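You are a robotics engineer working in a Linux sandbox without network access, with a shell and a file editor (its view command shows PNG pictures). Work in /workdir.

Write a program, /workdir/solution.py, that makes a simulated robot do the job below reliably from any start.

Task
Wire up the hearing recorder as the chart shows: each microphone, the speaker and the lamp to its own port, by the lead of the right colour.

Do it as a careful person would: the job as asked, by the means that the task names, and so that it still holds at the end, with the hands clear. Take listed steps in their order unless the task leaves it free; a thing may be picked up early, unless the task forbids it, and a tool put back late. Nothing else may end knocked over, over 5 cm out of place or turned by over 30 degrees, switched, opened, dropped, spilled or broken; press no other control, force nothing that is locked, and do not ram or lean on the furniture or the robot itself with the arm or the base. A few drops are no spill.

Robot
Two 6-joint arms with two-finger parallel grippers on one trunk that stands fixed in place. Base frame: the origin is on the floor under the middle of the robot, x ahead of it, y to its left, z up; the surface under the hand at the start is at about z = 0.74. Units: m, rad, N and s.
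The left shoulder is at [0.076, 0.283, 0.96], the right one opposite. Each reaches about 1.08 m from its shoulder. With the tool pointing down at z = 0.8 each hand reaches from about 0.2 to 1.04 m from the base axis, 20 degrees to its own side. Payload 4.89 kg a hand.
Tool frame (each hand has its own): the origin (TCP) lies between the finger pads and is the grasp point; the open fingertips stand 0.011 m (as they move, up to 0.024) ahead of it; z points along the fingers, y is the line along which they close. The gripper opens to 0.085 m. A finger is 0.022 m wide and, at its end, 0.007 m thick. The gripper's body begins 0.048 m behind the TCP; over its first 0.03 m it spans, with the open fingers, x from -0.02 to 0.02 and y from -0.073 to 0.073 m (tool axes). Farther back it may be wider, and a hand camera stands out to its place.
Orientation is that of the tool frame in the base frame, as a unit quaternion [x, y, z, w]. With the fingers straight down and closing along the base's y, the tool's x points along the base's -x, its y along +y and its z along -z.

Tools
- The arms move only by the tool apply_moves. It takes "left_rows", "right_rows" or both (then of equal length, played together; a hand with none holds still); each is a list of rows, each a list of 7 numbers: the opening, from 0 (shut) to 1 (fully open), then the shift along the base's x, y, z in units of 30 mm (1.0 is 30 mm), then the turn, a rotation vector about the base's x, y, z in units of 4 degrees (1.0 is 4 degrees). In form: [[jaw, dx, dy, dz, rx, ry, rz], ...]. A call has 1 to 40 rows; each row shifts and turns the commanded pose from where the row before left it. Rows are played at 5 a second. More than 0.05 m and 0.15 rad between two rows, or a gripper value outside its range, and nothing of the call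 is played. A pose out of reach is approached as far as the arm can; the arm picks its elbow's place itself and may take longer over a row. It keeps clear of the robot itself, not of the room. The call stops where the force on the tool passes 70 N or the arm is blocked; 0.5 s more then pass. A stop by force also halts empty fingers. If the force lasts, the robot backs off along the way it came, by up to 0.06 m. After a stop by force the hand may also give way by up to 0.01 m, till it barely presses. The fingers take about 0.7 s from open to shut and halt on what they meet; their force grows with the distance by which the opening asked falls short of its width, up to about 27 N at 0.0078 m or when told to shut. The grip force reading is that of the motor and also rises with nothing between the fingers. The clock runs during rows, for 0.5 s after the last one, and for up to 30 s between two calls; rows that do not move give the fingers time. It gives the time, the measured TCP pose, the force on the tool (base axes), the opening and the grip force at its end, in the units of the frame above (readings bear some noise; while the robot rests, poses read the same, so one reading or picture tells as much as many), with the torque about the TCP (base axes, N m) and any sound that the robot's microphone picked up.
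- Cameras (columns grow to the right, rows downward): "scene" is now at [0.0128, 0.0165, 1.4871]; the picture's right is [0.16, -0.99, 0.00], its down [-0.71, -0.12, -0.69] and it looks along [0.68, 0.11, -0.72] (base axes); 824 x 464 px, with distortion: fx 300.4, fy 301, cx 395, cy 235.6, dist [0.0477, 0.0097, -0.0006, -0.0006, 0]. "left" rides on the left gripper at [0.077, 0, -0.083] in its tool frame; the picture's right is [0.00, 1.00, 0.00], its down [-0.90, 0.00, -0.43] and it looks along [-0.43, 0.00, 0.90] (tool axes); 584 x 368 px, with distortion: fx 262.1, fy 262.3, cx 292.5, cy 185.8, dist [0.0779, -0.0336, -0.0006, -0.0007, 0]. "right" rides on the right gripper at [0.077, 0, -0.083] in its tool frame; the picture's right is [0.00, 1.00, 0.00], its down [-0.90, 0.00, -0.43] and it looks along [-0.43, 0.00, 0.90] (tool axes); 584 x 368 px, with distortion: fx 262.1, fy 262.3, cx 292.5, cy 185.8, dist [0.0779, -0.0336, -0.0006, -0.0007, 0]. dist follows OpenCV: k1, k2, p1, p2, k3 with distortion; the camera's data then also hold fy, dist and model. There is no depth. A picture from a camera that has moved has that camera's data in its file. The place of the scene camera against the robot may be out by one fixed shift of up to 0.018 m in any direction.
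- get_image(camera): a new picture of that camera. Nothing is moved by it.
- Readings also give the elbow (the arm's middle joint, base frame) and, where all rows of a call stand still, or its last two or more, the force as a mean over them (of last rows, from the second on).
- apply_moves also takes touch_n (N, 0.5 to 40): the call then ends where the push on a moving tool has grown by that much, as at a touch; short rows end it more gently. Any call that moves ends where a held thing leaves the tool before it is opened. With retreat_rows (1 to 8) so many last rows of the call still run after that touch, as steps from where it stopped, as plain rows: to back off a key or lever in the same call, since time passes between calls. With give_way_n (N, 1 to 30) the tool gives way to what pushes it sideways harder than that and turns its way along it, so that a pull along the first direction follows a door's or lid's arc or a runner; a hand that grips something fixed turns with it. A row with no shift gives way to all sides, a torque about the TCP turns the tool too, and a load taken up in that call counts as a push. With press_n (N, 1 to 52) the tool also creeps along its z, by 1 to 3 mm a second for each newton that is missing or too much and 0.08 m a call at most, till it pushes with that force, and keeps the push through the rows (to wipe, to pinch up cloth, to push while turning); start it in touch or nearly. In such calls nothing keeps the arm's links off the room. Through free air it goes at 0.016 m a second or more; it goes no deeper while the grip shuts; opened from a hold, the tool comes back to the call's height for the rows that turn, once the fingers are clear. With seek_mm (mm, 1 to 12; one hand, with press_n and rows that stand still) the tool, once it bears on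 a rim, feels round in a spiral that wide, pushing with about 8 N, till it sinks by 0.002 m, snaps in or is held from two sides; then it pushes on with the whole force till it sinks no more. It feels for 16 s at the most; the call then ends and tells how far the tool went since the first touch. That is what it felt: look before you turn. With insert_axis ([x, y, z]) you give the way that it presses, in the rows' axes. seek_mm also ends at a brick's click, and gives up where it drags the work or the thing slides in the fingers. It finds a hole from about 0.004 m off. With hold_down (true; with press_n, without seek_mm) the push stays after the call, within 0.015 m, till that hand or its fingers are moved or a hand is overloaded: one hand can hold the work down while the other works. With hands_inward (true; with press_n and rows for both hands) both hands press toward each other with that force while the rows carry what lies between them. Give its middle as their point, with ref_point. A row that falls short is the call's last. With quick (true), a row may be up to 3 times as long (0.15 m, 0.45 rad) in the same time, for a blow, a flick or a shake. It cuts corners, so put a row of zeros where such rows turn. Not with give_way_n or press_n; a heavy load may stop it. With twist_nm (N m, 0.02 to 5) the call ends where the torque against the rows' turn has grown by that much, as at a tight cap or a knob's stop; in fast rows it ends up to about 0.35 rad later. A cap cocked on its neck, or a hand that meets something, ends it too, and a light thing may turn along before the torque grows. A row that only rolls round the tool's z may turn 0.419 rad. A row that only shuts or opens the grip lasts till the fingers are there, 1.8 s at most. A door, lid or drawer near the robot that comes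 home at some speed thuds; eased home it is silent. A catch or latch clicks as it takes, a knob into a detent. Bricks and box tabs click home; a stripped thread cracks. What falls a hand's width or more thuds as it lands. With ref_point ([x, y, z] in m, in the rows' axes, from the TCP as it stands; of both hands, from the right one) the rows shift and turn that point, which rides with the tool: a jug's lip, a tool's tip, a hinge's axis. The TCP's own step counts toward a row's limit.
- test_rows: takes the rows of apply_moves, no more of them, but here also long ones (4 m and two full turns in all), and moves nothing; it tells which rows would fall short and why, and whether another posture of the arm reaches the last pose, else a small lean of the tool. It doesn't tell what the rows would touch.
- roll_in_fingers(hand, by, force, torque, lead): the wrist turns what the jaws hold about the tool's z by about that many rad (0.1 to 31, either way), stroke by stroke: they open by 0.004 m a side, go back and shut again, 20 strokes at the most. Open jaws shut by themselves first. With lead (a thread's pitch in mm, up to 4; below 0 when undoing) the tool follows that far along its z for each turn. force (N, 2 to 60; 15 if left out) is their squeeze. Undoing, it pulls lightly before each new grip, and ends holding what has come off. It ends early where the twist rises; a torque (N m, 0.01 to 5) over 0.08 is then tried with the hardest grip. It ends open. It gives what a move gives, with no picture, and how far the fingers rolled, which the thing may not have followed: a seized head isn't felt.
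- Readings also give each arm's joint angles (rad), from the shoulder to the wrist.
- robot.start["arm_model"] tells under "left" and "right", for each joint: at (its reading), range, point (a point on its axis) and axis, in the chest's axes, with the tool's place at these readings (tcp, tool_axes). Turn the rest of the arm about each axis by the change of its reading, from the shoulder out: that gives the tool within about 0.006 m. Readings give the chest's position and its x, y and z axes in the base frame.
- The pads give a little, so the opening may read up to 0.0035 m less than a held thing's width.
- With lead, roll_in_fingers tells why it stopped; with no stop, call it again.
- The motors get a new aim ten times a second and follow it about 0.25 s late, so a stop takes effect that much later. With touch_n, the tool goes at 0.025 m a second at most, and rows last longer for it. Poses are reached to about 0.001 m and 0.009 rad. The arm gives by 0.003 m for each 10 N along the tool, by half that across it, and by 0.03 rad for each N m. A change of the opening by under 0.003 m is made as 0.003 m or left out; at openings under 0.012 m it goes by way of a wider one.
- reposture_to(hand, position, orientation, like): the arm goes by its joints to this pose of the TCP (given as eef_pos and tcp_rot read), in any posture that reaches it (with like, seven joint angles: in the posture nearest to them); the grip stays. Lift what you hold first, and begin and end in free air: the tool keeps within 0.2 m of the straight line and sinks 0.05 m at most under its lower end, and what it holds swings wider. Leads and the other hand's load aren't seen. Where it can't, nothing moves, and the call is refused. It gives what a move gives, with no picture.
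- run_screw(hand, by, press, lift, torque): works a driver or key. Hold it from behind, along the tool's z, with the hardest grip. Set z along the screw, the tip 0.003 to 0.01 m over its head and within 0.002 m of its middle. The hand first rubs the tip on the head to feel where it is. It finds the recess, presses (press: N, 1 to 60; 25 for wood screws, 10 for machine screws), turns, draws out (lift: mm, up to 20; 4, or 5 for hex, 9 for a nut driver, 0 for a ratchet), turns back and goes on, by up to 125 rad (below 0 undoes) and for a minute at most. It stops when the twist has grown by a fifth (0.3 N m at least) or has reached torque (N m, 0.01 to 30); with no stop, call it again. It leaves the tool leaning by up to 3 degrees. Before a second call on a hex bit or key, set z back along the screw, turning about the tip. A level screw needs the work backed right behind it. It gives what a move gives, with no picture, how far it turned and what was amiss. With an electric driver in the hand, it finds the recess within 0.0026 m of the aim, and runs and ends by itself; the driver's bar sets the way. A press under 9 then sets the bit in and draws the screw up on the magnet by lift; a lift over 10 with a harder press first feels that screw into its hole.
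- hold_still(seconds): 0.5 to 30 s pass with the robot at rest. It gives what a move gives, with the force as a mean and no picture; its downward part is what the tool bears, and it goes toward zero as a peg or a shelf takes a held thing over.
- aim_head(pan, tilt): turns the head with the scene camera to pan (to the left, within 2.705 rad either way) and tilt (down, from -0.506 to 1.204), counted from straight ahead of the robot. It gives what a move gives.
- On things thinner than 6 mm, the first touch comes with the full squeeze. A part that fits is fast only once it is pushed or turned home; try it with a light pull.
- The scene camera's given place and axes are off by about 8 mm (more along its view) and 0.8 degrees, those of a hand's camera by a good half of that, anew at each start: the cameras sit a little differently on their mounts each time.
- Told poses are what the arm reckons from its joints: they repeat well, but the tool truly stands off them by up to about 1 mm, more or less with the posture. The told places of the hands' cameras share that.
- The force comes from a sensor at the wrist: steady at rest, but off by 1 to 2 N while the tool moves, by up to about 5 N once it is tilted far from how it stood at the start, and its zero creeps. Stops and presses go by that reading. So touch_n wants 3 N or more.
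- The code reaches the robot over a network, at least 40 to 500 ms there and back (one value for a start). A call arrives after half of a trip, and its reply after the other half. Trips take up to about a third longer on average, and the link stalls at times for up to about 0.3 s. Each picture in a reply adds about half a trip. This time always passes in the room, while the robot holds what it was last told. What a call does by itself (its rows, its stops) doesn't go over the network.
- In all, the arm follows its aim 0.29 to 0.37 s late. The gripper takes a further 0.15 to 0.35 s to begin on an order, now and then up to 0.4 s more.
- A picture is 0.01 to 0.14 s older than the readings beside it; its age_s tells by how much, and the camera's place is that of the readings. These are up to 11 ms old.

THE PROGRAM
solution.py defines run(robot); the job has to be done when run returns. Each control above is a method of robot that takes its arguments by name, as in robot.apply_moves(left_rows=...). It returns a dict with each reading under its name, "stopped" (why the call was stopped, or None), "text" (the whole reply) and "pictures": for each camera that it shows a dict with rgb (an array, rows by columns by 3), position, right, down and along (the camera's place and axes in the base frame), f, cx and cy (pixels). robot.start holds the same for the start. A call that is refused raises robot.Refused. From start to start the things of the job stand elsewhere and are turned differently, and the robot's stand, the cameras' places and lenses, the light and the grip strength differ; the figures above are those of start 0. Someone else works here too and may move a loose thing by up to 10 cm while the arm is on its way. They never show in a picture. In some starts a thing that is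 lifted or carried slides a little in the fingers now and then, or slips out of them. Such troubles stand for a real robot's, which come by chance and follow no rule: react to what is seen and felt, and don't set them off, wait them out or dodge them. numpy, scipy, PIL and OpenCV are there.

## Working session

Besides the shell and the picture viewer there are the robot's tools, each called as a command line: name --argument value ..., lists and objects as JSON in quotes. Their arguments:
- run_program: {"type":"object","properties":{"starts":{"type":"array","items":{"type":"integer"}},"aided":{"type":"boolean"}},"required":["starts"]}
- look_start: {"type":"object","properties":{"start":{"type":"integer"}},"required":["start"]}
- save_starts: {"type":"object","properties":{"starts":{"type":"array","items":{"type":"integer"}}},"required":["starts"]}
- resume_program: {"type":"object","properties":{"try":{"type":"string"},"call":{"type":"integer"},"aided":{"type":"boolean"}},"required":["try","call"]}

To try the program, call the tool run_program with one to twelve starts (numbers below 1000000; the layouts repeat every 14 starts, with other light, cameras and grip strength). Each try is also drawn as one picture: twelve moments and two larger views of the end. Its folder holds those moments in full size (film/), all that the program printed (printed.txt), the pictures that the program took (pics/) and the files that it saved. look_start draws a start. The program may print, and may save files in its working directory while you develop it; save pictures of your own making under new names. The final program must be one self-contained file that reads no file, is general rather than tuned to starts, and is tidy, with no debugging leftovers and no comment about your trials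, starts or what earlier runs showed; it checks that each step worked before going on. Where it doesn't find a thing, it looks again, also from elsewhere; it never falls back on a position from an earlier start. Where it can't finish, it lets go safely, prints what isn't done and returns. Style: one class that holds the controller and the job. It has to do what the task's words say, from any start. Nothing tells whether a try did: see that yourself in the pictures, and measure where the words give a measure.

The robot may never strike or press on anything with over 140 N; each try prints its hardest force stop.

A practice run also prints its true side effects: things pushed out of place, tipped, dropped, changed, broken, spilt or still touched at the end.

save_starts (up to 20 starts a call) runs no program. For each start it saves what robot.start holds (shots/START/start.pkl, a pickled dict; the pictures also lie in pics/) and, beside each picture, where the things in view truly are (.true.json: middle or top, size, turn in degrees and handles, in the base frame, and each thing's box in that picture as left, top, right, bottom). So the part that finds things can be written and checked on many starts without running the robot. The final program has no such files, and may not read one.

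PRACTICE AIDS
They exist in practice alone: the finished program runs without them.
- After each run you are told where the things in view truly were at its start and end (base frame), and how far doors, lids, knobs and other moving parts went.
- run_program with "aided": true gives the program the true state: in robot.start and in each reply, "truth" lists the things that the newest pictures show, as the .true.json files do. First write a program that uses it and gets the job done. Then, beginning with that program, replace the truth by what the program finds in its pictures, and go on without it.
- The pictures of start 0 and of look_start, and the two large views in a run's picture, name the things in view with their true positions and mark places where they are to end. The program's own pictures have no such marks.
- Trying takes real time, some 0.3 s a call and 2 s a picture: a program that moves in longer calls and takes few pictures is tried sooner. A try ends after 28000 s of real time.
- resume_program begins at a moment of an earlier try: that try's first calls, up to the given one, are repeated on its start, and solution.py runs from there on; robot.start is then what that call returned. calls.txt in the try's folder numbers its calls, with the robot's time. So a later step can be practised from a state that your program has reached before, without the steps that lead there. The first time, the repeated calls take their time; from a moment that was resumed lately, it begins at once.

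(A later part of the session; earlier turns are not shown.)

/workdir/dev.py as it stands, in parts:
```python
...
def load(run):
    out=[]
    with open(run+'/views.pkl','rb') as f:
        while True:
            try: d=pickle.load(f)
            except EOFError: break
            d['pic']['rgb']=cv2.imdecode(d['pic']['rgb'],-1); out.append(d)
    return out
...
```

View /workdir/v/e1.png

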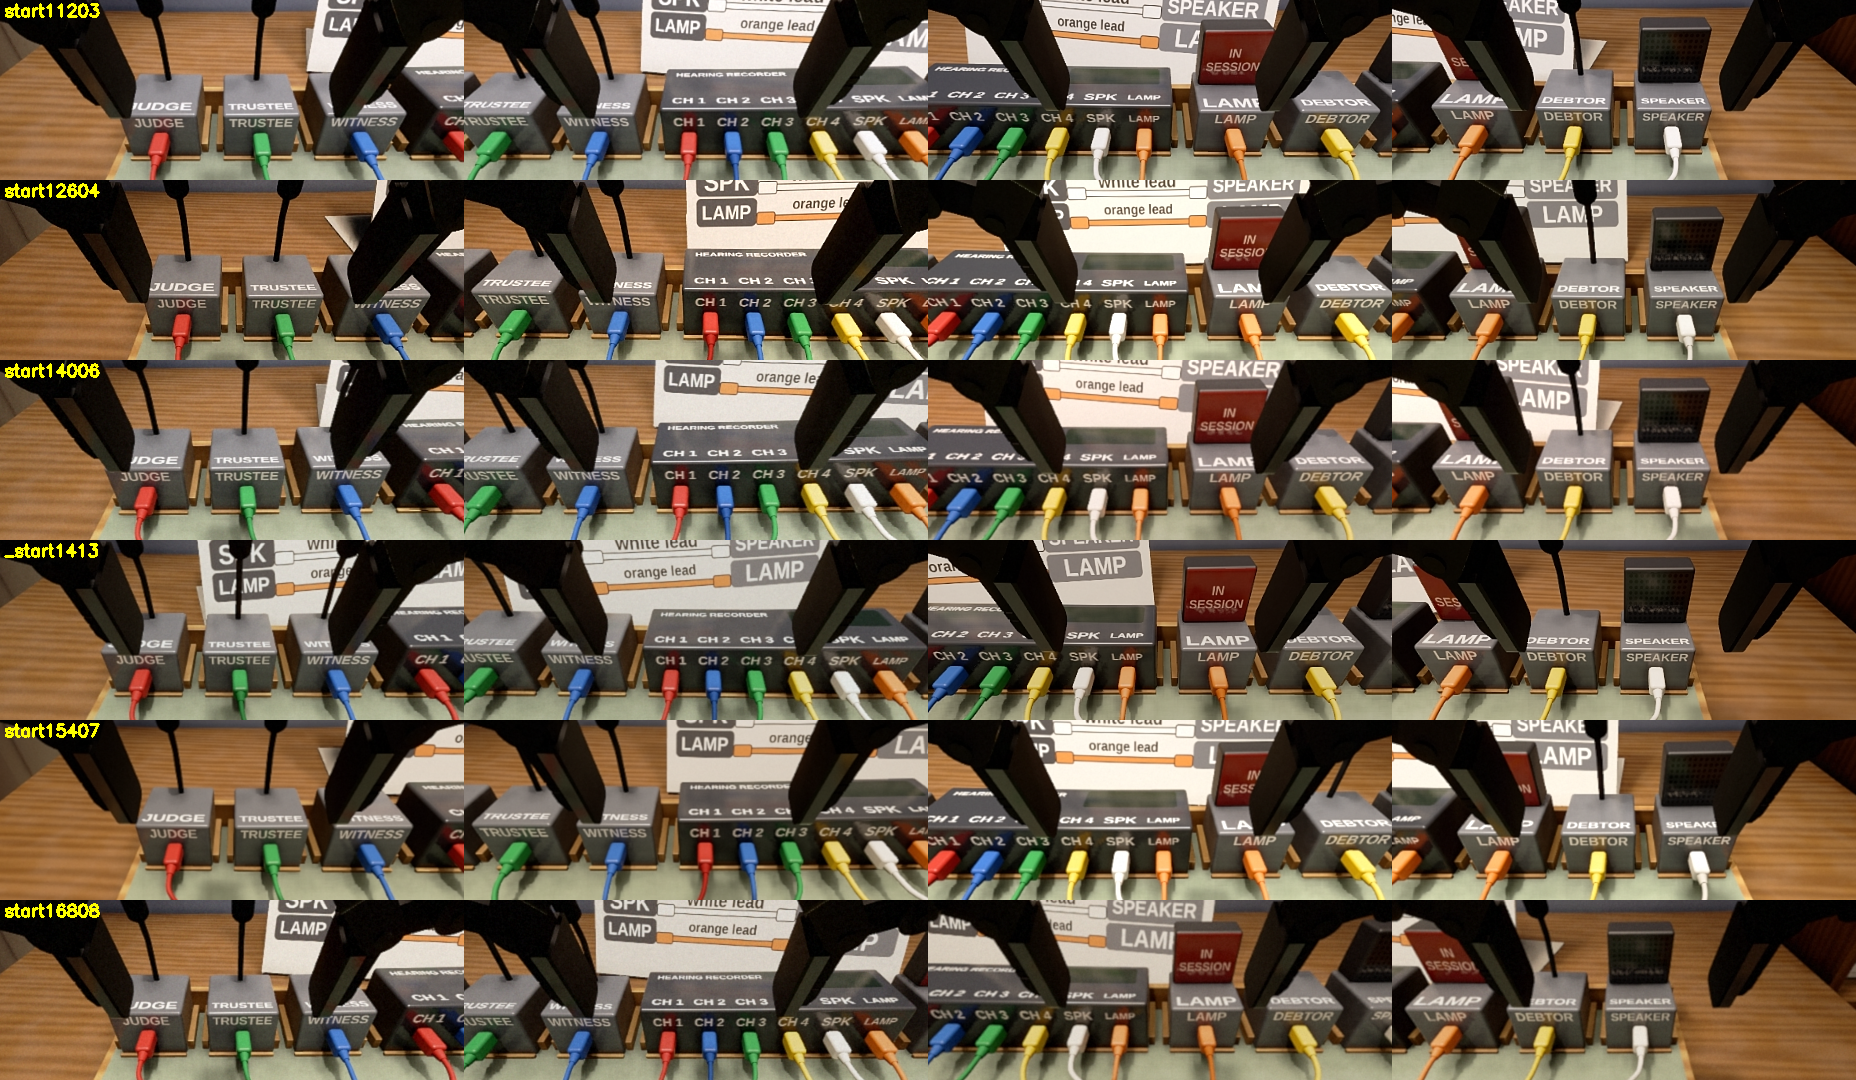

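```bash
cd /workdir && python - <<'E'
import glob,cv2,numpy as np,json
ims=[]
for d in sorted(glob.glob('runs/024_*')):
    ps=[p for p in sorted(glob.glob(d+'/pics/*.png')) if '000_' not in p]
    js=[json.load(open(p[:-4]+'.json')) for p in ps]
    c=[p for p,j in zip(ps,js) if j['position'][2]>1.0 and j['along'][0]>0.2]
    im=cv2.rotate(cv2.imread(c[0]),cv2.ROTATE_180)
    cv2.putText(im,d[-10:]+' looks %d'%len(c),(4,16),0,.55,(0,255,255),2)
    ims.append(im)
    print(d,len(ps),len(c))
cv2.imwrite('v/e3.png',np.vstack([np.hstack(ims[i:i+3]) for i in range(0,12,3)]))
E
```

```text
runs/024_start11203 59 3
runs/024_start12604 59 3
runs/024_start14006 59 3
runs/024_start1413 59 3
runs/024_start15407 61 3
runs/024_start16808 59 3
runs/024_start2805 62 4
runs/024_start4209 59 3
runs/024_start5610 59 3
runs/024_start7000 61 3
runs/024_start8401 61 3
runs/024_start9802 61 3
```

View /workdir/v/e2.png

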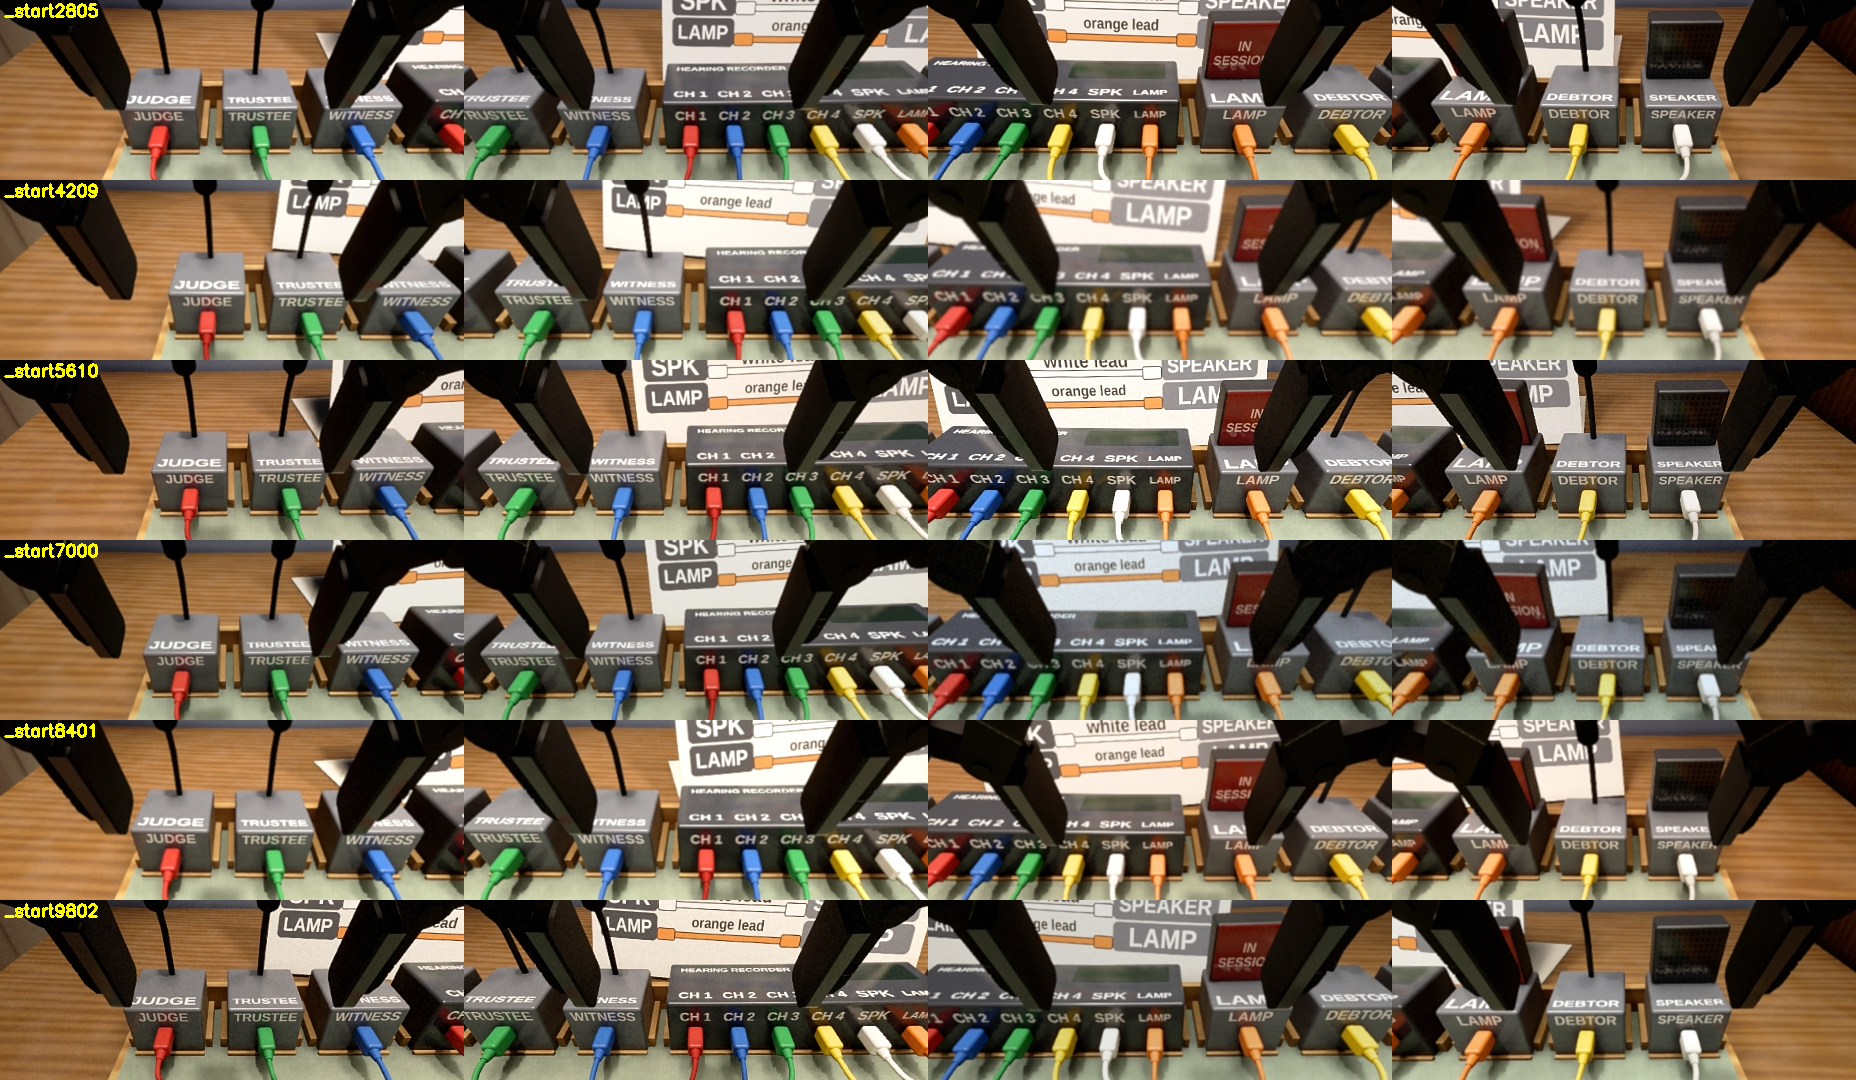

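View /workdir/v/e3.png

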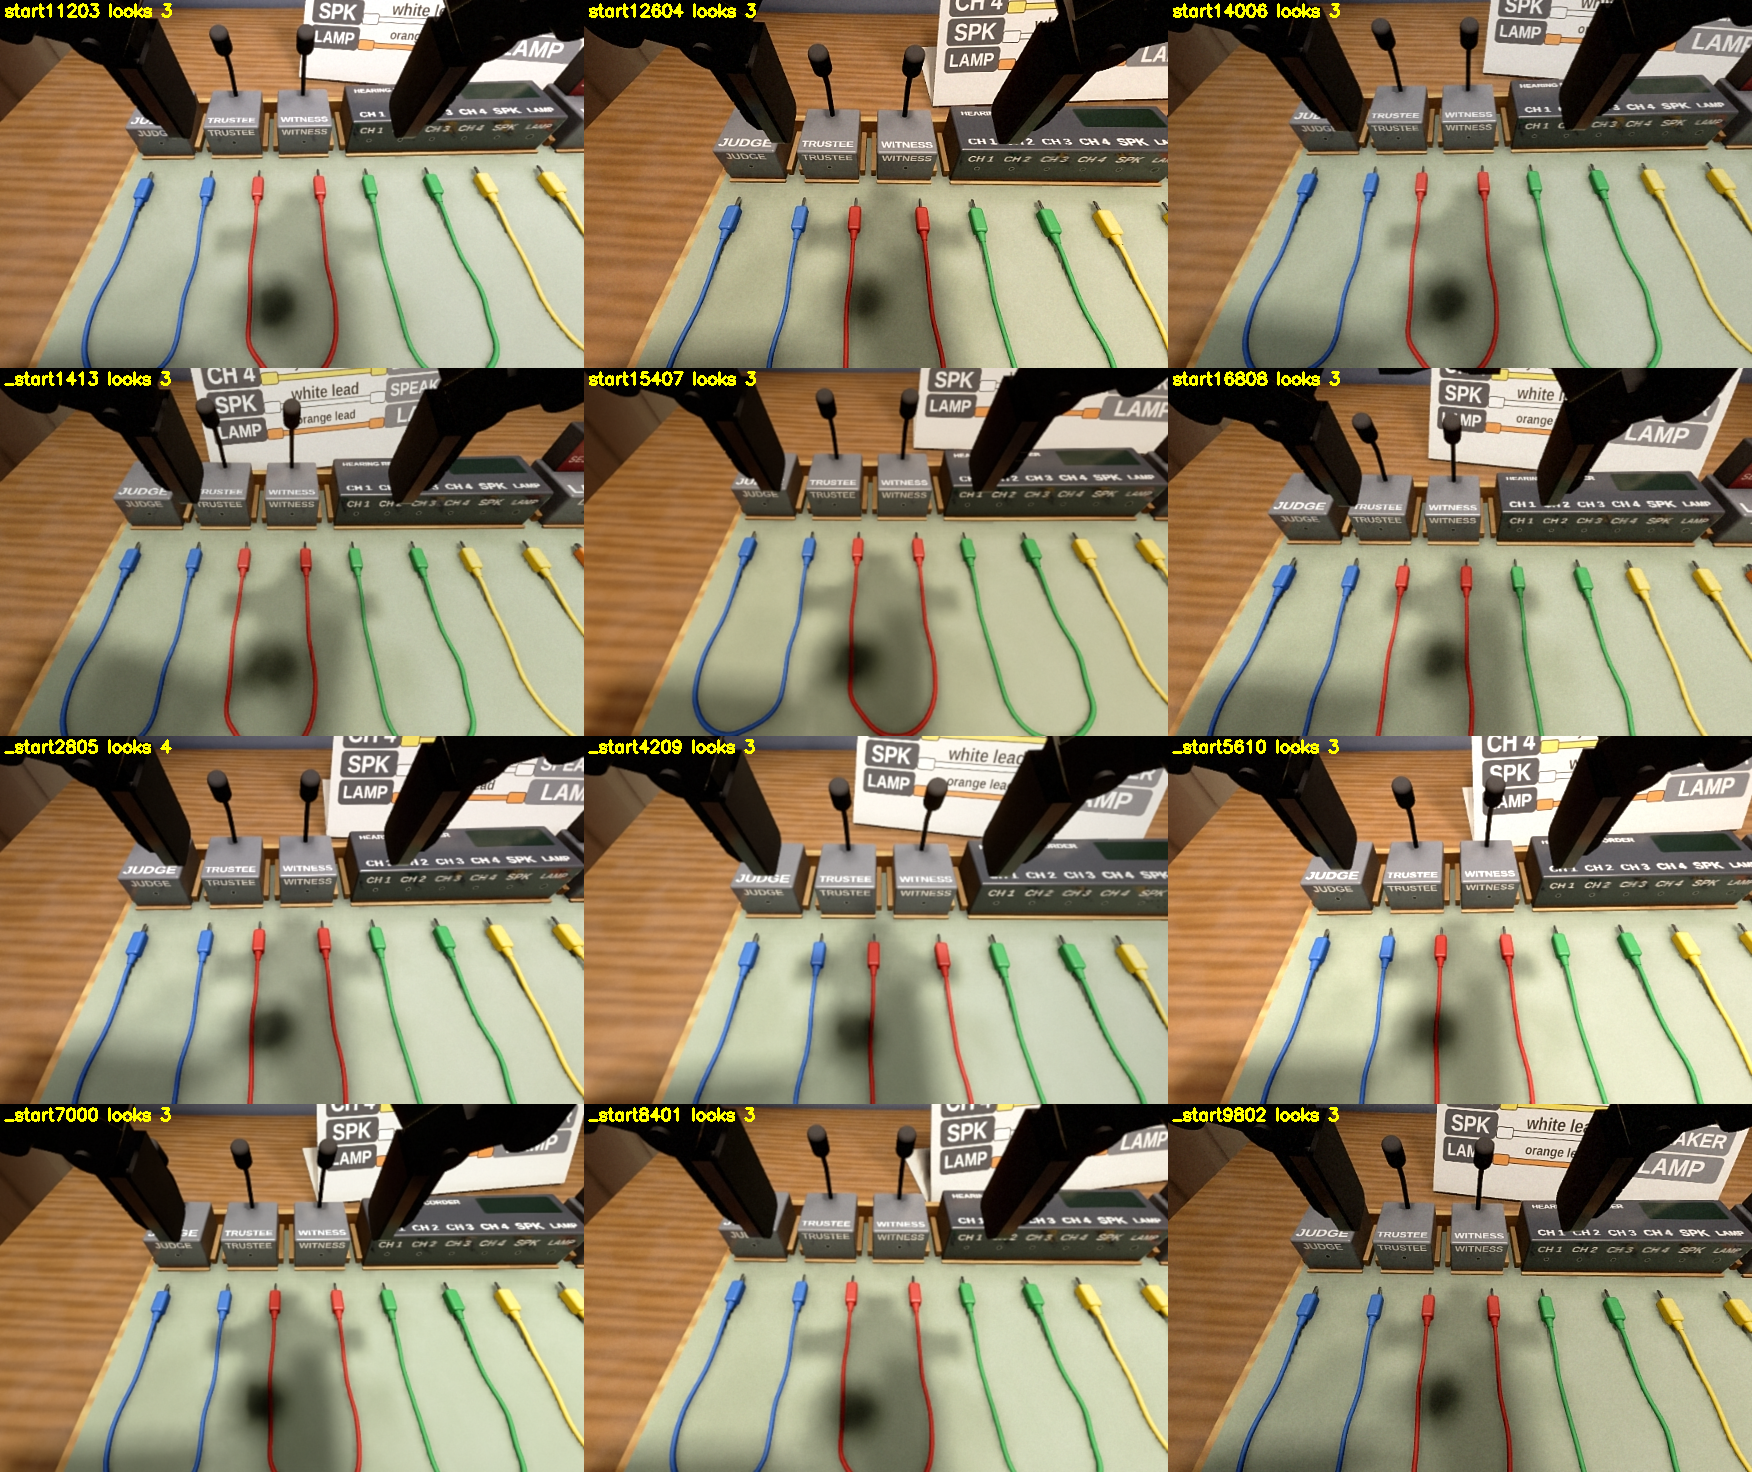

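```bash
cd /workdir && python - <<'E'
import glob,cv2,numpy as np,json
ims=[]
for d in sorted(glob.glob('runs/024_*')):
    ps=[p for p in sorted(glob.glob(d+'/pics/*.png')) if '000_' not in p]
    js=[json.load(open(p[:-4]+'.json')) for p in ps]
    c=[p for p,j in zip(ps,js) if j['position'][2]>1.0 and j['along'][0]>0.2]
    im=cv2.rotate(cv2.imread(c[-1]),cv2.ROTATE_180)
    cv2.putText(im,d[-10:],(4,16),0,.55,(0,255,255),2)
    ims.append(im)
    k=ps.index(c[-1])
    if len(ps)>59 or '1413' in d:
        print(d,' '.join('%s(%.3f,%.3f)'%(p.split('/')[-1][:5],j['position'][1],j['position'][2]) for p,j in list(zip(ps,js))[k+1:-4]))
cv2.imwrite('v/e3.png',np.vstack([np.hstack(ims[i:i+3]) for i in range(0,12,3)]))
E
```

```text
runs/024_start1413 056_r(-0.051,0.939) 059_r(-0.048,0.877) 065_r(-0.020,0.883) 085_l(0.022,0.940) 087_l(0.024,0.878) 093_l(0.143,0.882) 122_l(0.081,0.939) 124_l(0.082,0.877) 130_l(0.056,0.881) 147_l(0.210,0.938) 149_l(0.211,0.877) 155_l(0.019,0.881) 182_l(0.282,0.939) 185_l(0.146,0.878) 190_l(0.137,0.882) 217_l(0.153,0.940) 219_l(0.128,0.877) 224_l(0.231,0.882) 251_r(-0.109,0.940) 253_r(-0.108,0.877) 258_r(-0.137,0.883) 283_r(-0.181,0.940) 285_r(-0.183,0.878) 291_r(-0.300,0.883) 314_r(-0.238,0.940) 316_r(-0.238,0.878) 322_r(-0.214,0.882) 335_r(-0.440,0.939) 338_r(-0.439,0.878) 343_r(-0.469,0.882) 359_r(-0.310,0.939) 361_r(-0.284,0.879) 366_r(-0.293,0.883) 380_r(-0.365,0.941) 382_r(-0.374,0.878) 387_r(-0.176,0.883)
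runs/024_start15407 058_l(0.055,0.939) 060_l(0.053,0.878) 067_l(0.083,0.882) 085_l(0.126,0.939) 087_l(0.125,0.879) 093_l(0.246,0.882) 111_l(0.183,0.939) 114_l(0.183,0.877) 119_l(0.159,0.882) 138_l(0.313,0.939) 140_l(0.312,0.877) 146_l(0.121,0.882) 173_l(0.386,0.939) 175_l(0.248,0.877) 181_l(0.238,0.882) 209_l(0.255,0.940) 211_l(0.230,0.878) 216_l(0.334,0.882) 245_r(-0.003,0.940) 247_r(-0.004,0.878) 253_r(-0.034,0.883) 268_r(-0.077,0.940) 270_r(-0.077,0.878) 275_r(-0.197,0.883) 299_r(-0.337,0.940) 301_r(-0.335,0.877) 303_r(-0.336,0.940) 305_r(-0.336,0.878) 311_r(-0.366,0.883) 328_r(-0.134,0.940) 330_r(-0.135,0.877) 335_r(-0.110,0.883) 351_r(-0.207,0.940) 353_r(-0.177,0.878) 358_r(-0.191,0.883) 373_r(-0.262,0.940) 375_r(-0.267,0.878) 380_r(-0.073,0.883)
runs/024_start2805 063_l(0.051,0.939) 066_l(0.051,0.876) 072_l(0.080,0.882) 090_l(0.123,0.938) 092_l(0.128,0.877) 098_l(0.244,0.883) 116_l(0.180,0.939) 118_l(0.182,0.878) 125_l(0.156,0.882) 143_l(0.311,0.939) 145_l(0.311,0.877) 151_l(0.119,0.882) 177_l(0.383,0.939) 180_l(0.245,0.877) 185_l(0.235,0.883) 202_r(-0.007,0.940) 204_r(-0.007,0.878) 209_r(-0.038,0.884) 236_l(0.252,0.940) 238_l(0.227,0.877) 243_l(0.330,0.882) 271_r(-0.080,0.940) 273_r(-0.081,0.878) 278_r(-0.201,0.884) 294_r(-0.340,0.940) 296_r(-0.339,0.878) 298_r(-0.339,0.939) 300_r(-0.339,0.879) 306_r(-0.369,0.883) 322_r(-0.137,0.940) 324_r(-0.137,0.878) 329_r(-0.114,0.884) 344_r(-0.210,0.940) 346_r(-0.179,0.878) 351_r(-0.193,0.883) 367_r(-0.265,0.939) 369_r(-0.269,0.878) 375_r(-0.076,0.884)
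runs/024_start7000 058_l(0.103,0.939) 060_l(0.105,0.877) 067_l(0.135,0.882) 095_l(0.176,0.939) 097_l(0.177,0.878) 103_l(0.298,0.881) 121_l(0.045,0.940) 123_l(0.047,0.878) 129_l(0.017,0.881) 149_r(-0.026,0.939) 151_r(-0.031,0.877) 157_r(-0.148,0.883) 184_r(-0.288,0.940) 186_r(-0.285,0.877) 188_r(-0.286,0.939) 190_r(-0.286,0.879) 196_r(-0.314,0.884) 210_r(-0.084,0.939) 212_r(-0.085,0.878) 218_r(-0.059,0.883) 232_r(-0.157,0.939) 234_r(-0.130,0.878) 240_r(-0.140,0.882) 265_l(0.234,0.939) 267_l(0.234,0.877) 272_l(0.211,0.882) 298_r(-0.212,0.939) 300_r(-0.217,0.878) 306_r(-0.022,0.883) 332_l(0.365,0.939) 335_l(0.365,0.878) 340_l(0.174,0.881) 356_l(0.438,0.939) 358_l(0.300,0.876) 363_l(0.292,0.882) 389_l(0.306,0.940) 391_l(0.277,0.876) 396_l(0.386,0.882)
runs/024_start8401 057_l(0.103,0.940) 059_l(0.102,0.878) 066_l(0.132,0.883) 083_l(0.174,0.939) 085_l(0.180,0.878) 092_l(0.297,0.881) 110_l(0.045,0.939) 112_l(0.046,0.878) 118_l(0.016,0.882) 137_l(0.233,0.939) 140_l(0.232,0.876) 145_l(0.209,0.883) 171_l(0.364,0.939) 174_l(0.362,0.877) 179_l(0.172,0.881) 195_l(0.435,0.939) 197_l(0.298,0.878) 203_l(0.289,0.882) 229_l(0.305,0.939) 231_l(0.279,0.878) 236_l(0.383,0.881) 254_r(-0.027,0.941) 256_r(-0.028,0.877) 261_r(-0.148,0.883) 275_r(-0.287,0.941) 277_r(-0.286,0.876) 279_r(-0.286,0.941) 282_r(-0.287,0.878) 287_r(-0.316,0.884) 303_r(-0.084,0.939) 305_r(-0.085,0.877) 310_r(-0.060,0.883) 323_r(-0.157,0.939) 325_r(-0.127,0.878) 331_r(-0.140,0.883) 354_r(-0.212,0.940) 356_r(-0.221,0.878) 363_r(-0.024,0.883)
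runs/024_start9802 059_l(0.096,0.939) 061_l(0.097,0.878) 068_l(0.067,0.882) 098_r(0.024,0.940) 100_r(0.024,0.879) 106_r(-0.096,0.885) 135_r(-0.033,0.939) 137_r(-0.034,0.879) 143_r(-0.008,0.885) 160_l(0.156,0.939) 162_l(0.155,0.878) 168_l(0.185,0.883) 184_l(0.228,0.938) 187_l(0.231,0.878) 192_l(0.348,0.882) 209_l(0.285,0.939) 211_l(0.284,0.877) 216_l(0.262,0.882) 233_l(0.415,0.938) 235_l(0.414,0.878) 240_l(0.223,0.882) 258_l(0.488,0.939) 260_l(0.350,0.878) 265_l(0.341,0.883) 291_r(-0.236,0.941) 294_r(-0.235,0.878) 296_r(-0.234,0.940) 298_r(-0.235,0.878) 303_r(-0.263,0.884) 329_l(0.358,0.939) 331_l(0.330,0.877) 336_l(0.436,0.882) 353_r(-0.105,0.940) 355_r(-0.075,0.878) 361_r(-0.088,0.884) 385_r(-0.161,0.941) 387_r(-0.166,0.878) 392_r(0.029,0.883)
```

View /workdir/v/e3.png

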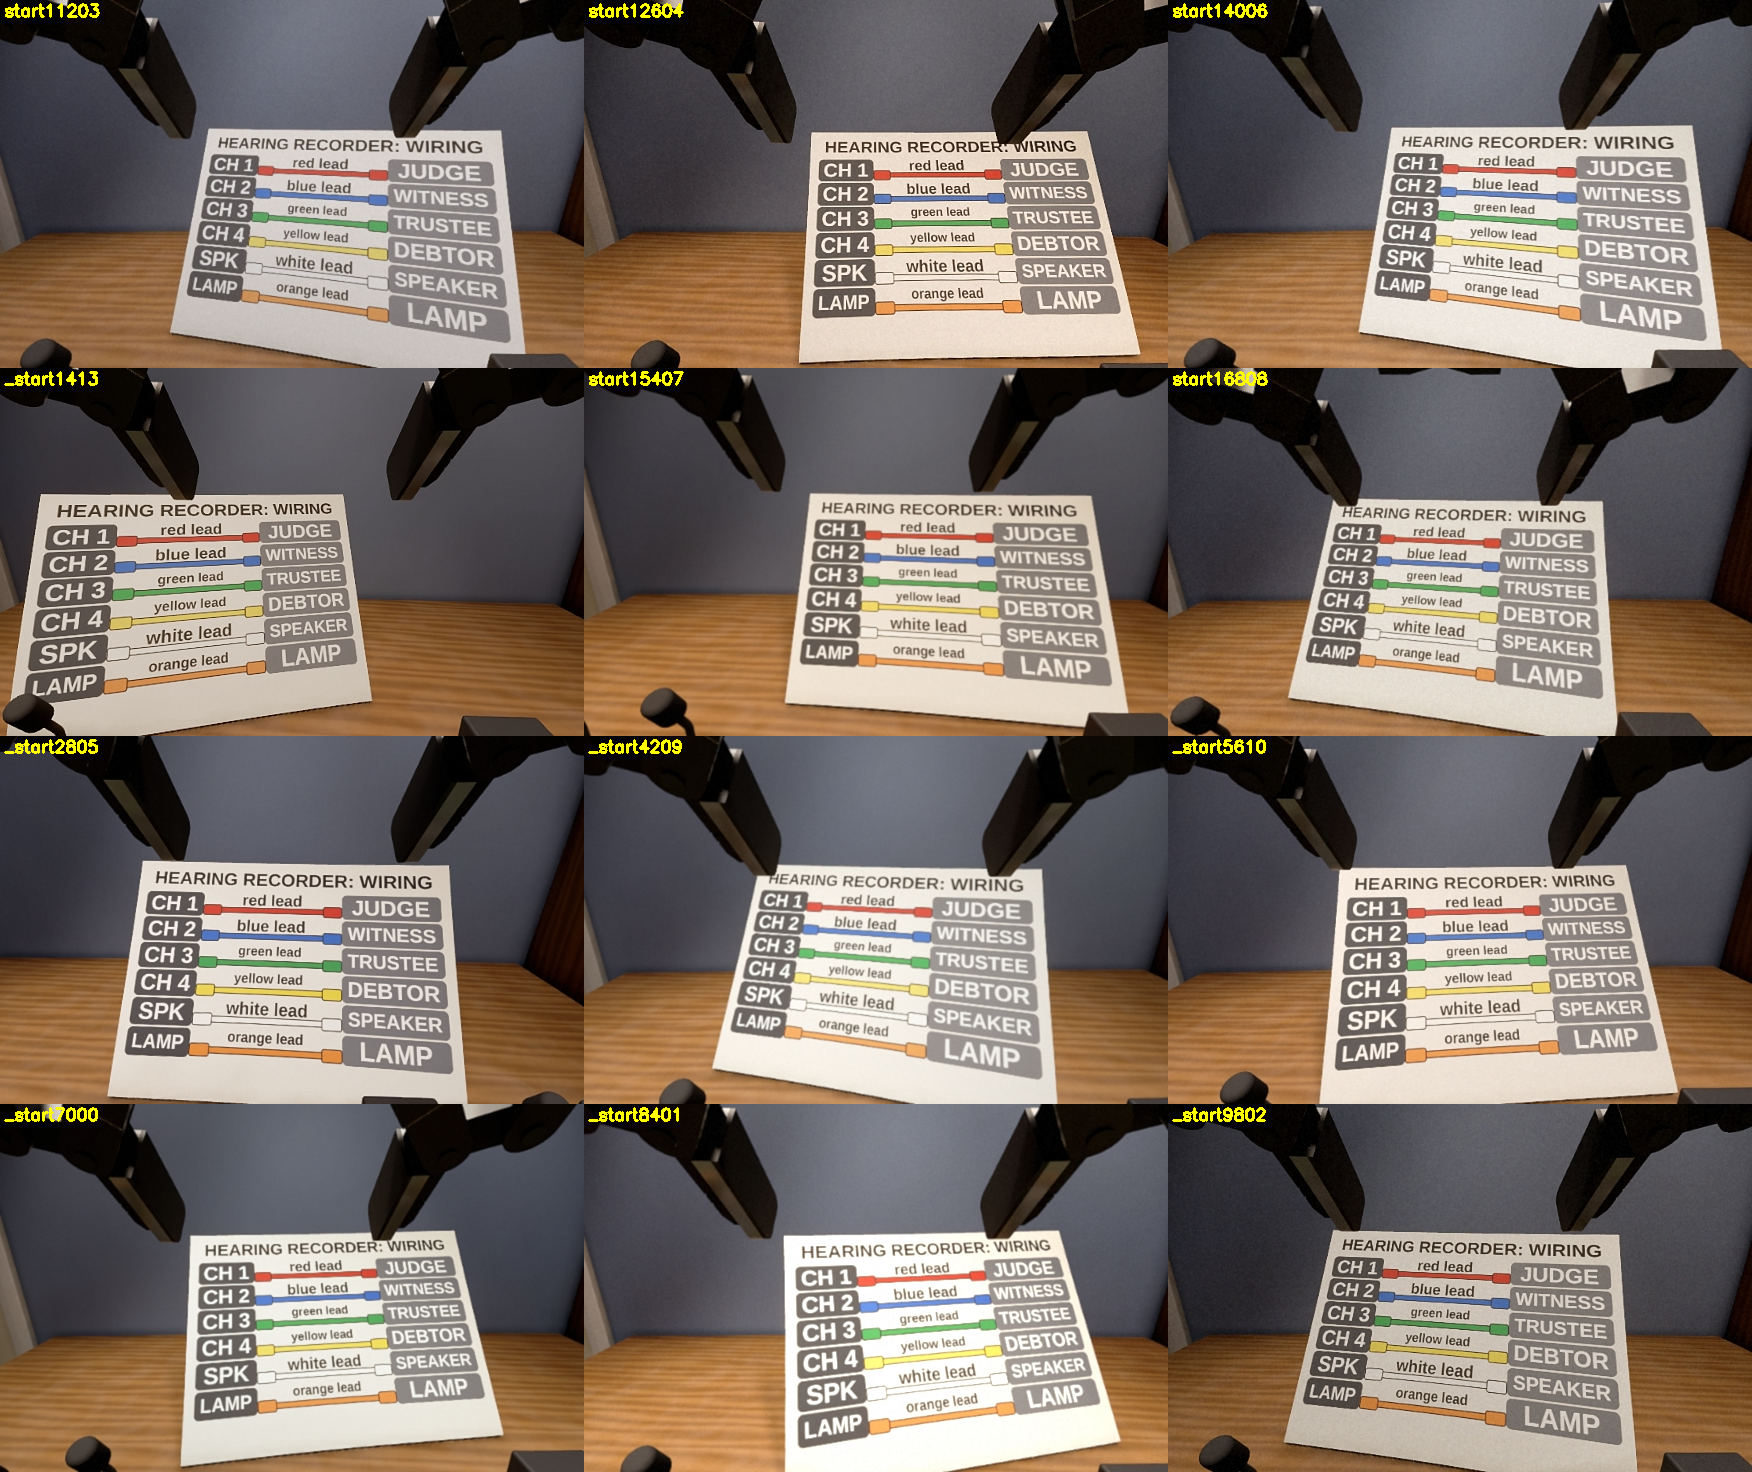

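run_program --starts '[280011,420012,560011,700012]' --aided false

```text
start 280011: the program ran to its end; ended at 693 s after 357 calls; force stops 0; side effects: none; picture: runs/025_start280011/film.png
truly, at the start (base frame, m): red lead middle [0.668, 0.22, 0.753]; red plug middle [0.777, 0.184, 0.756], turned -90.0 degrees; red plug middle [0.777, 0.256, 0.756], turned -90.0 degrees; blue lead middle [0.668, 0.35, 0.753]; blue plug middle [0.777, 0.314, 0.756], turned -90.0 degrees; blue plug middle [0.777, 0.386, 0.756], turned -90.0 degrees; green lead middle [0.668, 0.09, 0.753]; green plug middle [0.777, 0.054, 0.756], turned -90.0 degrees; green plug middle [0.777, 0.126, 0.756], turned -90.0 degrees; yellow lead middle [0.668, -0.04, 0.753]; yellow plug middle [0.777, -0.004, 0.756], turned -90.0 degrees; yellow plug middle [0.777, -0.076, 0.756], turned -90.0 degrees; white lead middle [0.668, -0.3, 0.753]; white plug middle [0.777, -0.264, 0.756], turned -90.0 degrees; white plug middle [0.777, -0.336, 0.756], turned -90.0 degrees; orange lead middle [0.668, -0.17, 0.753]
truly, at the end (base frame, m): red lead middle [0.737, 0.244, 0.763]; red plug middle [0.824, 0.12, 0.776], turned -91.0 degrees; red plug middle [0.823, 0.374, 0.776], turned -89.0 degrees; blue lead middle [0.716, 0.142, 0.763]; blue plug middle [0.824, 0.082, 0.776], turned -90.0 degrees; blue plug middle [0.823, 0.2, 0.776], turned -90.0 degrees; green lead middle [0.733, 0.166, 0.762]; green plug middle [0.824, 0.044, 0.776], turned -91.0 degrees; green plug middle [0.823, 0.286, 0.776], turned -89.0 degrees; yellow lead middle [0.733, -0.114, 0.765]; yellow plug middle [0.823, 0.006, 0.776], turned -89.0 degrees; yellow plug middle [0.824, -0.236, 0.776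], turned -91.0 degrees; white lead middle [0.75, -0.178, 0.769]; white plug middle [0.823, -0.032, 0.776], turned -90.0 degrees; white plug middle [0.824, -0.325, 0.776], turned -91.0 degrees; orange lead middle [0.715, -0.106, 0.761]

start 420012: the program ran to its end; ended at 745 s after 366 calls; force stops 0; side effects: none; picture: runs/025_start420012/film.png
truly, at the start (base frame, m): red lead middle [0.674, 0.268, 0.753]; red plug middle [0.783, 0.233, 0.756], turned -90.0 degrees; red plug middle [0.783, 0.305, 0.756], turned -90.0 degrees; blue lead middle [0.673, 0.398, 0.753]; blue plug middle [0.783, 0.363, 0.756], turned -90.0 degrees; blue plug middle [0.782, 0.435, 0.756], turned -90.0 degrees; green lead middle [0.674, 0.138, 0.753]; green plug middle [0.784, 0.103, 0.756], turned -90.0 degrees; green plug middle [0.784, 0.175, 0.756], turned -90.0 degrees; yellow lead middle [0.675, 0.008, 0.753]; yellow plug middle [0.784, 0.045, 0.756], turned -90.0 degrees; yellow plug middle [0.785, -0.027, 0.756], turned -90.0 degrees; white lead middle [0.676, -0.252, 0.753]; white plug middle [0.786, -0.215, 0.756], turned -90.0 degrees; white plug middle [0.786, -0.287, 0.756], turned -90.0 degrees; orange lead middle [0.676, -0.122, 0.753]
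truly, at the end (base frame, m): red lead middle [0.742, 0.293, 0.763]; red plug middle [0.829, 0.169, 0.776], turned -90.0 degrees; red plug middle [0.829, 0.424, 0.776], turned -89.0 degrees; blue lead middle [0.722, 0.191, 0.763]; blue plug middle [0.829, 0.131, 0.776], turned -90.0 degrees; blue plug middle [0.829, 0.249, 0.776], turned -89.0 degrees; green lead middle [0.739, 0.216, 0.762]; green plug middle [0.83, 0.093, 0.776], turned -90.0 degrees; green plug middle [0.829, 0.335, 0.776], turned -89.0 degrees; yellow lead middle [0.741, -0.065, 0.765]; yellow plug middle [0.831, 0.055, 0.776], turned -89.0 degrees; yellow plug middle [0.832, -0.187, 0.776], turned -91.0 degrees; white lead middle [0.757, -0.129, 0.769]; white plug middle [0.831, 0.017, 0.776], turned -89.0 degrees; white plug middle [0.832, -0.275, 0.776], turned -91.0 degrees; orange lead middle [0.723, -0.057, 0.761]

start 560011: the program ran to its end; ended at 722 s after 378 calls; force stops 0; side effects: none; picture: runs/025_start560011/film.png
truly, at the start (base frame, m): red lead middle [0.668, 0.22, 0.753]; red plug middle [0.777, 0.184, 0.756], turned -90.0 degrees; red plug middle [0.777, 0.256, 0.756], turned -90.0 degrees; blue lead middle [0.668, 0.35, 0.753]; blue plug middle [0.777, 0.314, 0.756], turned -90.0 degrees; blue plug middle [0.777, 0.386, 0.756], turned -90.0 degrees; green lead middle [0.668, 0.09, 0.753]; green plug middle [0.777, 0.054, 0.756], turned -90.0 degrees; green plug middle [0.777, 0.126, 0.756], turned -90.0 degrees; yellow lead middle [0.668, -0.04, 0.753]; yellow plug middle [0.777, -0.004, 0.756], turned -90.0 degrees; yellow plug middle [0.777, -0.076, 0.756], turned -90.0 degrees; white lead middle [0.668, -0.3, 0.753]; white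 plug middle [0.777, -0.264, 0.756], turned -90.0 degrees; white plug middle [0.777, -0.336, 0.756], turned -90.0 degrees; orange lead middle [0.668, -0.17, 0.753]
truly, at the end (base frame, m): red lead middle [0.737, 0.244, 0.763]; red plug middle [0.823, 0.12, 0.776], turned -91.0 degrees; red plug middle [0.824, 0.374, 0.776], turned -89.0 degrees; blue lead middle [0.716, 0.142, 0.763]; blue plug middle [0.824, 0.082, 0.776], turned -90.0 degrees; blue plug middle [0.823, 0.2, 0.776], turned -90.0 degrees; green lead middle [0.734, 0.167, 0.762]; green plug middle [0.824, 0.044, 0.776], turned -91.0 degrees; green plug middle [0.824, 0.286, 0.776], turned -89.0 degrees; yellow lead middle [0.733, -0.114, 0.765]; yellow plug middle [0.824, 0.006, 0.776], turned -89.0 degrees; yellow plug middle [0.823, -0.236, 0.776], turned -91.0 degrees; white lead middle [0.749, -0.178, 0.769]; white plug middle [0.824, -0.032, 0.776], turned -90.0 degrees; white plug middle [0.823, -0.324, 0.776], turned -91.0 degrees; orange lead middle [0.716, -0.106, 0.761]

start 700012: the program ran to its end; ended at 738 s after 358 calls; force stops 0; side effects: none; picture: runs/025_start700012/film.png
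truly, at the start (base frame, m): red lead middle [0.674, 0.268, 0.753]; red plug middle [0.783, 0.233, 0.756], turned -90.0 degrees; red plug middle [0.783, 0.305, 0.756], turned -90.0 degrees; blue lead middle [0.673, 0.398, 0.753]; blue plug middle [0.783, 0.363, 0.756], turned -90.0 degrees; blue plug middle [0.782, 0.435, 0.756], turned -90.0 degrees; green lead middle [0.674, 0.138, 0.753]; green plug middle [0.784, 0.103, 0.756], turned -90.0 degrees; green plug middle [0.784, 0.175, 0.756], turned -90.0 degrees; yellow lead middle [0.675, 0.008, 0.753]; yellow plug middle [0.784, 0.045, 0.756], turned -90.0 degrees; yellow plug middle [0.785, -0.027, 0.756], turned -90.0 degrees; white lead middle [0.676, -0.252, 0.753]; white plug middle [0.786, -0.215, 0.756], turned -90.0 degrees; white plug middle [0.786, -0.287, 0.756], turned -90.0 degrees; orange lead middle [0.676, -0.122, 0.753]
truly, at the end (base frame, m): red lead middle [0.742, 0.293, 0.763]; red plug middle [0.829, 0.169, 0.776], turned -90.0 degrees; red plug middle [0.828, 0.424, 0.776], turned -89.0 degrees; blue lead middle [0.722, 0.191, 0.763]; blue plug middle [0.83, 0.131, 0.776], turned -90.0 degrees; blue plug middle [0.829, 0.249, 0.776], turned -90.0 degrees; green lead middle [0.739, 0.215, 0.762]; green plug middle [0.83, 0.093, 0.776], turned -90.0 degrees; green plug middle [0.827, 0.335, 0.776], turned -89.0 degrees; yellow lead middle [0.74, -0.066, 0.765]; yellow plug middle [0.83, 0.055, 0.776], turned -89.0 degrees; yellow plug middle [0.831, -0.187, 0.776], turned -91.0 degrees; white lead middle [0.757, -0.13, 0.769]; white plug middle [0.831, 0.017, 0.776], turned -89.0 degrees; white plug middle [0.832, -0.275, 0.776], turned -90.0 degrees; orange lead middle [0.723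, -0.058, 0.761]
```

```bash
cd /workdir && python - <<'E'
import glob,cv2,numpy as np,json
rows=[]
for d in sorted(glob.glob('runs/025_*')):
    ps=[p for p in sorted(glob.glob(d+'/pics/*.png')) if '000_' not in p]
    js=[json.load(open(p[:-4]+'.json')) for p in ps]
    c=[p for p,j in zip(ps,js) if j['position'][2]>1.0 and j['along'][0]>0.2]
    k=ps.index(c[-1])
    print(d,'printed=%r'%open(d+'/printed.txt').read(),len(ps),'carry looks',sum(0.8805<j['position'][2]<0.89 for j in js[k+1:-4]))
    ims=sorted(((-j['position'][1],cv2.rotate(cv2.imread(p),cv2.ROTATE_180)) for p,j in list(zip(ps,js))[-4:]),key=lambda t:t[0])
    chart=cv2.resize(cv2.rotate(cv2.imread(c[-1]),cv2.ROTATE_180)[100:],(392,180))
    r=np.hstack([chart]+[cv2.resize(i[20:200,60:524],(400,180)) for _,i in ims])
    cv2.putText(r,d[-11:],(4,16),0,.55,(0,255,255),2)
    rows.append(r)
cv2.imwrite('v/e1.png',np.vstack(rows))
E
md5sum solution.py keep/final_v2.py runs/025_start280011/solution.py runs/024_start1413/solution.py
```

```text
runs/025_start280011 printed='' 59 carry looks 12
runs/025_start420012 printed='' 59 carry looks 12
runs/025_start560011 printed='' 59 carry looks 11
runs/025_start700012 printed='' 59 carry looks 11
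03044d6b97e17eed474e5813d6bc144a  solution.py
03044d6b97e17eed474e5813d6bc144a  keep/final_v2.py
03044d6b97e17eed474e5813d6bc144a  runs/025_start280011/solution.py
03044d6b97e17eed474e5813d6bc144a  runs/024_start1413/solution.py
```

View /workdir/v/e1.png

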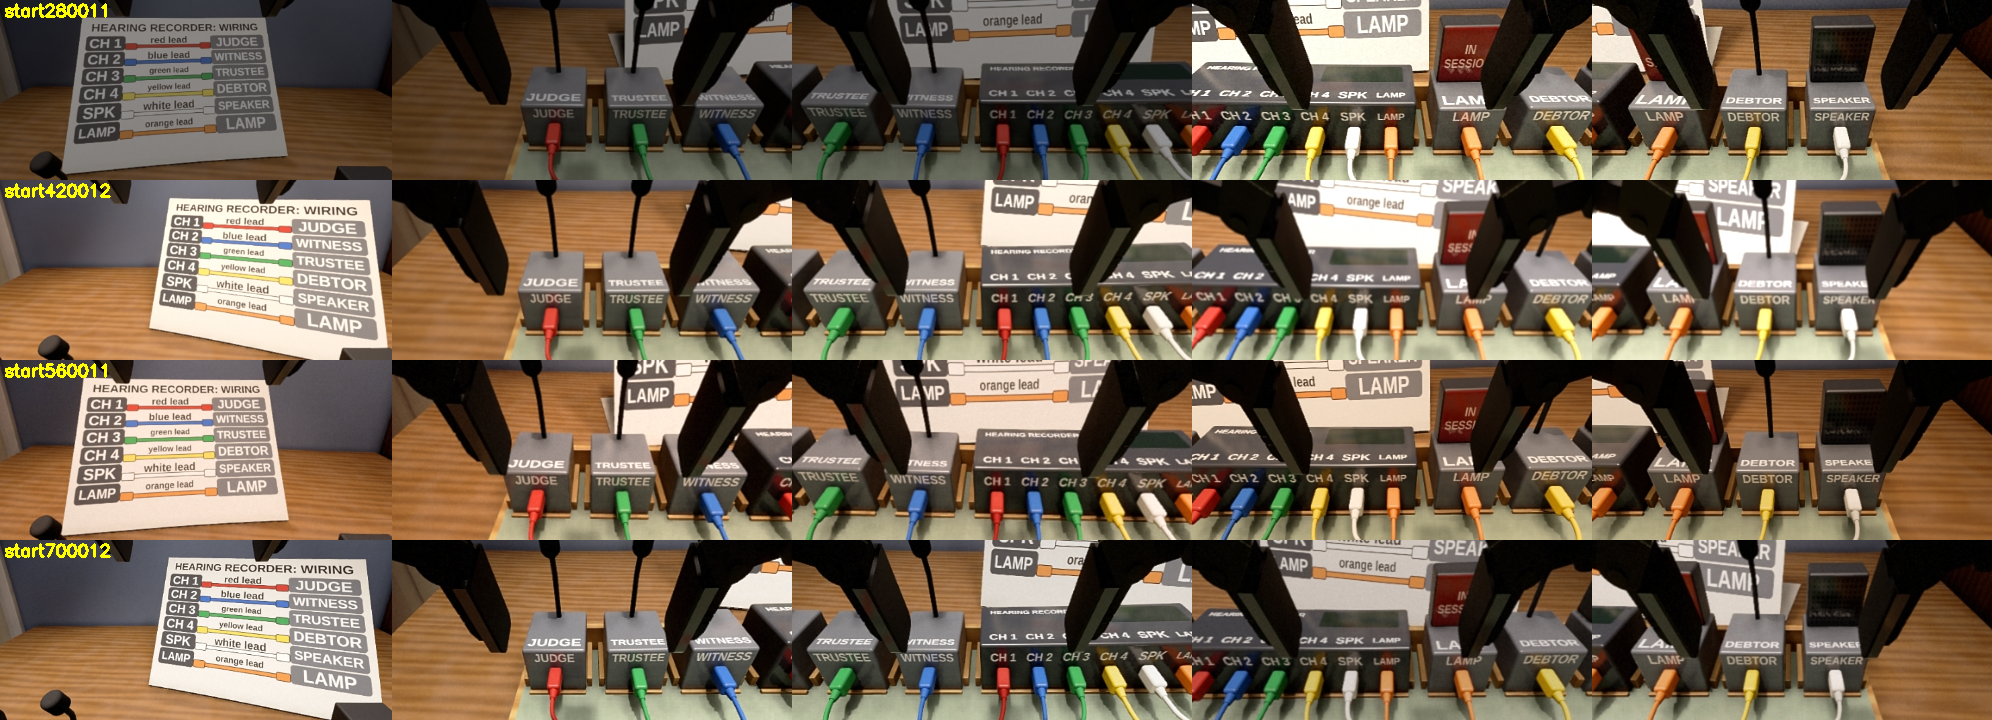

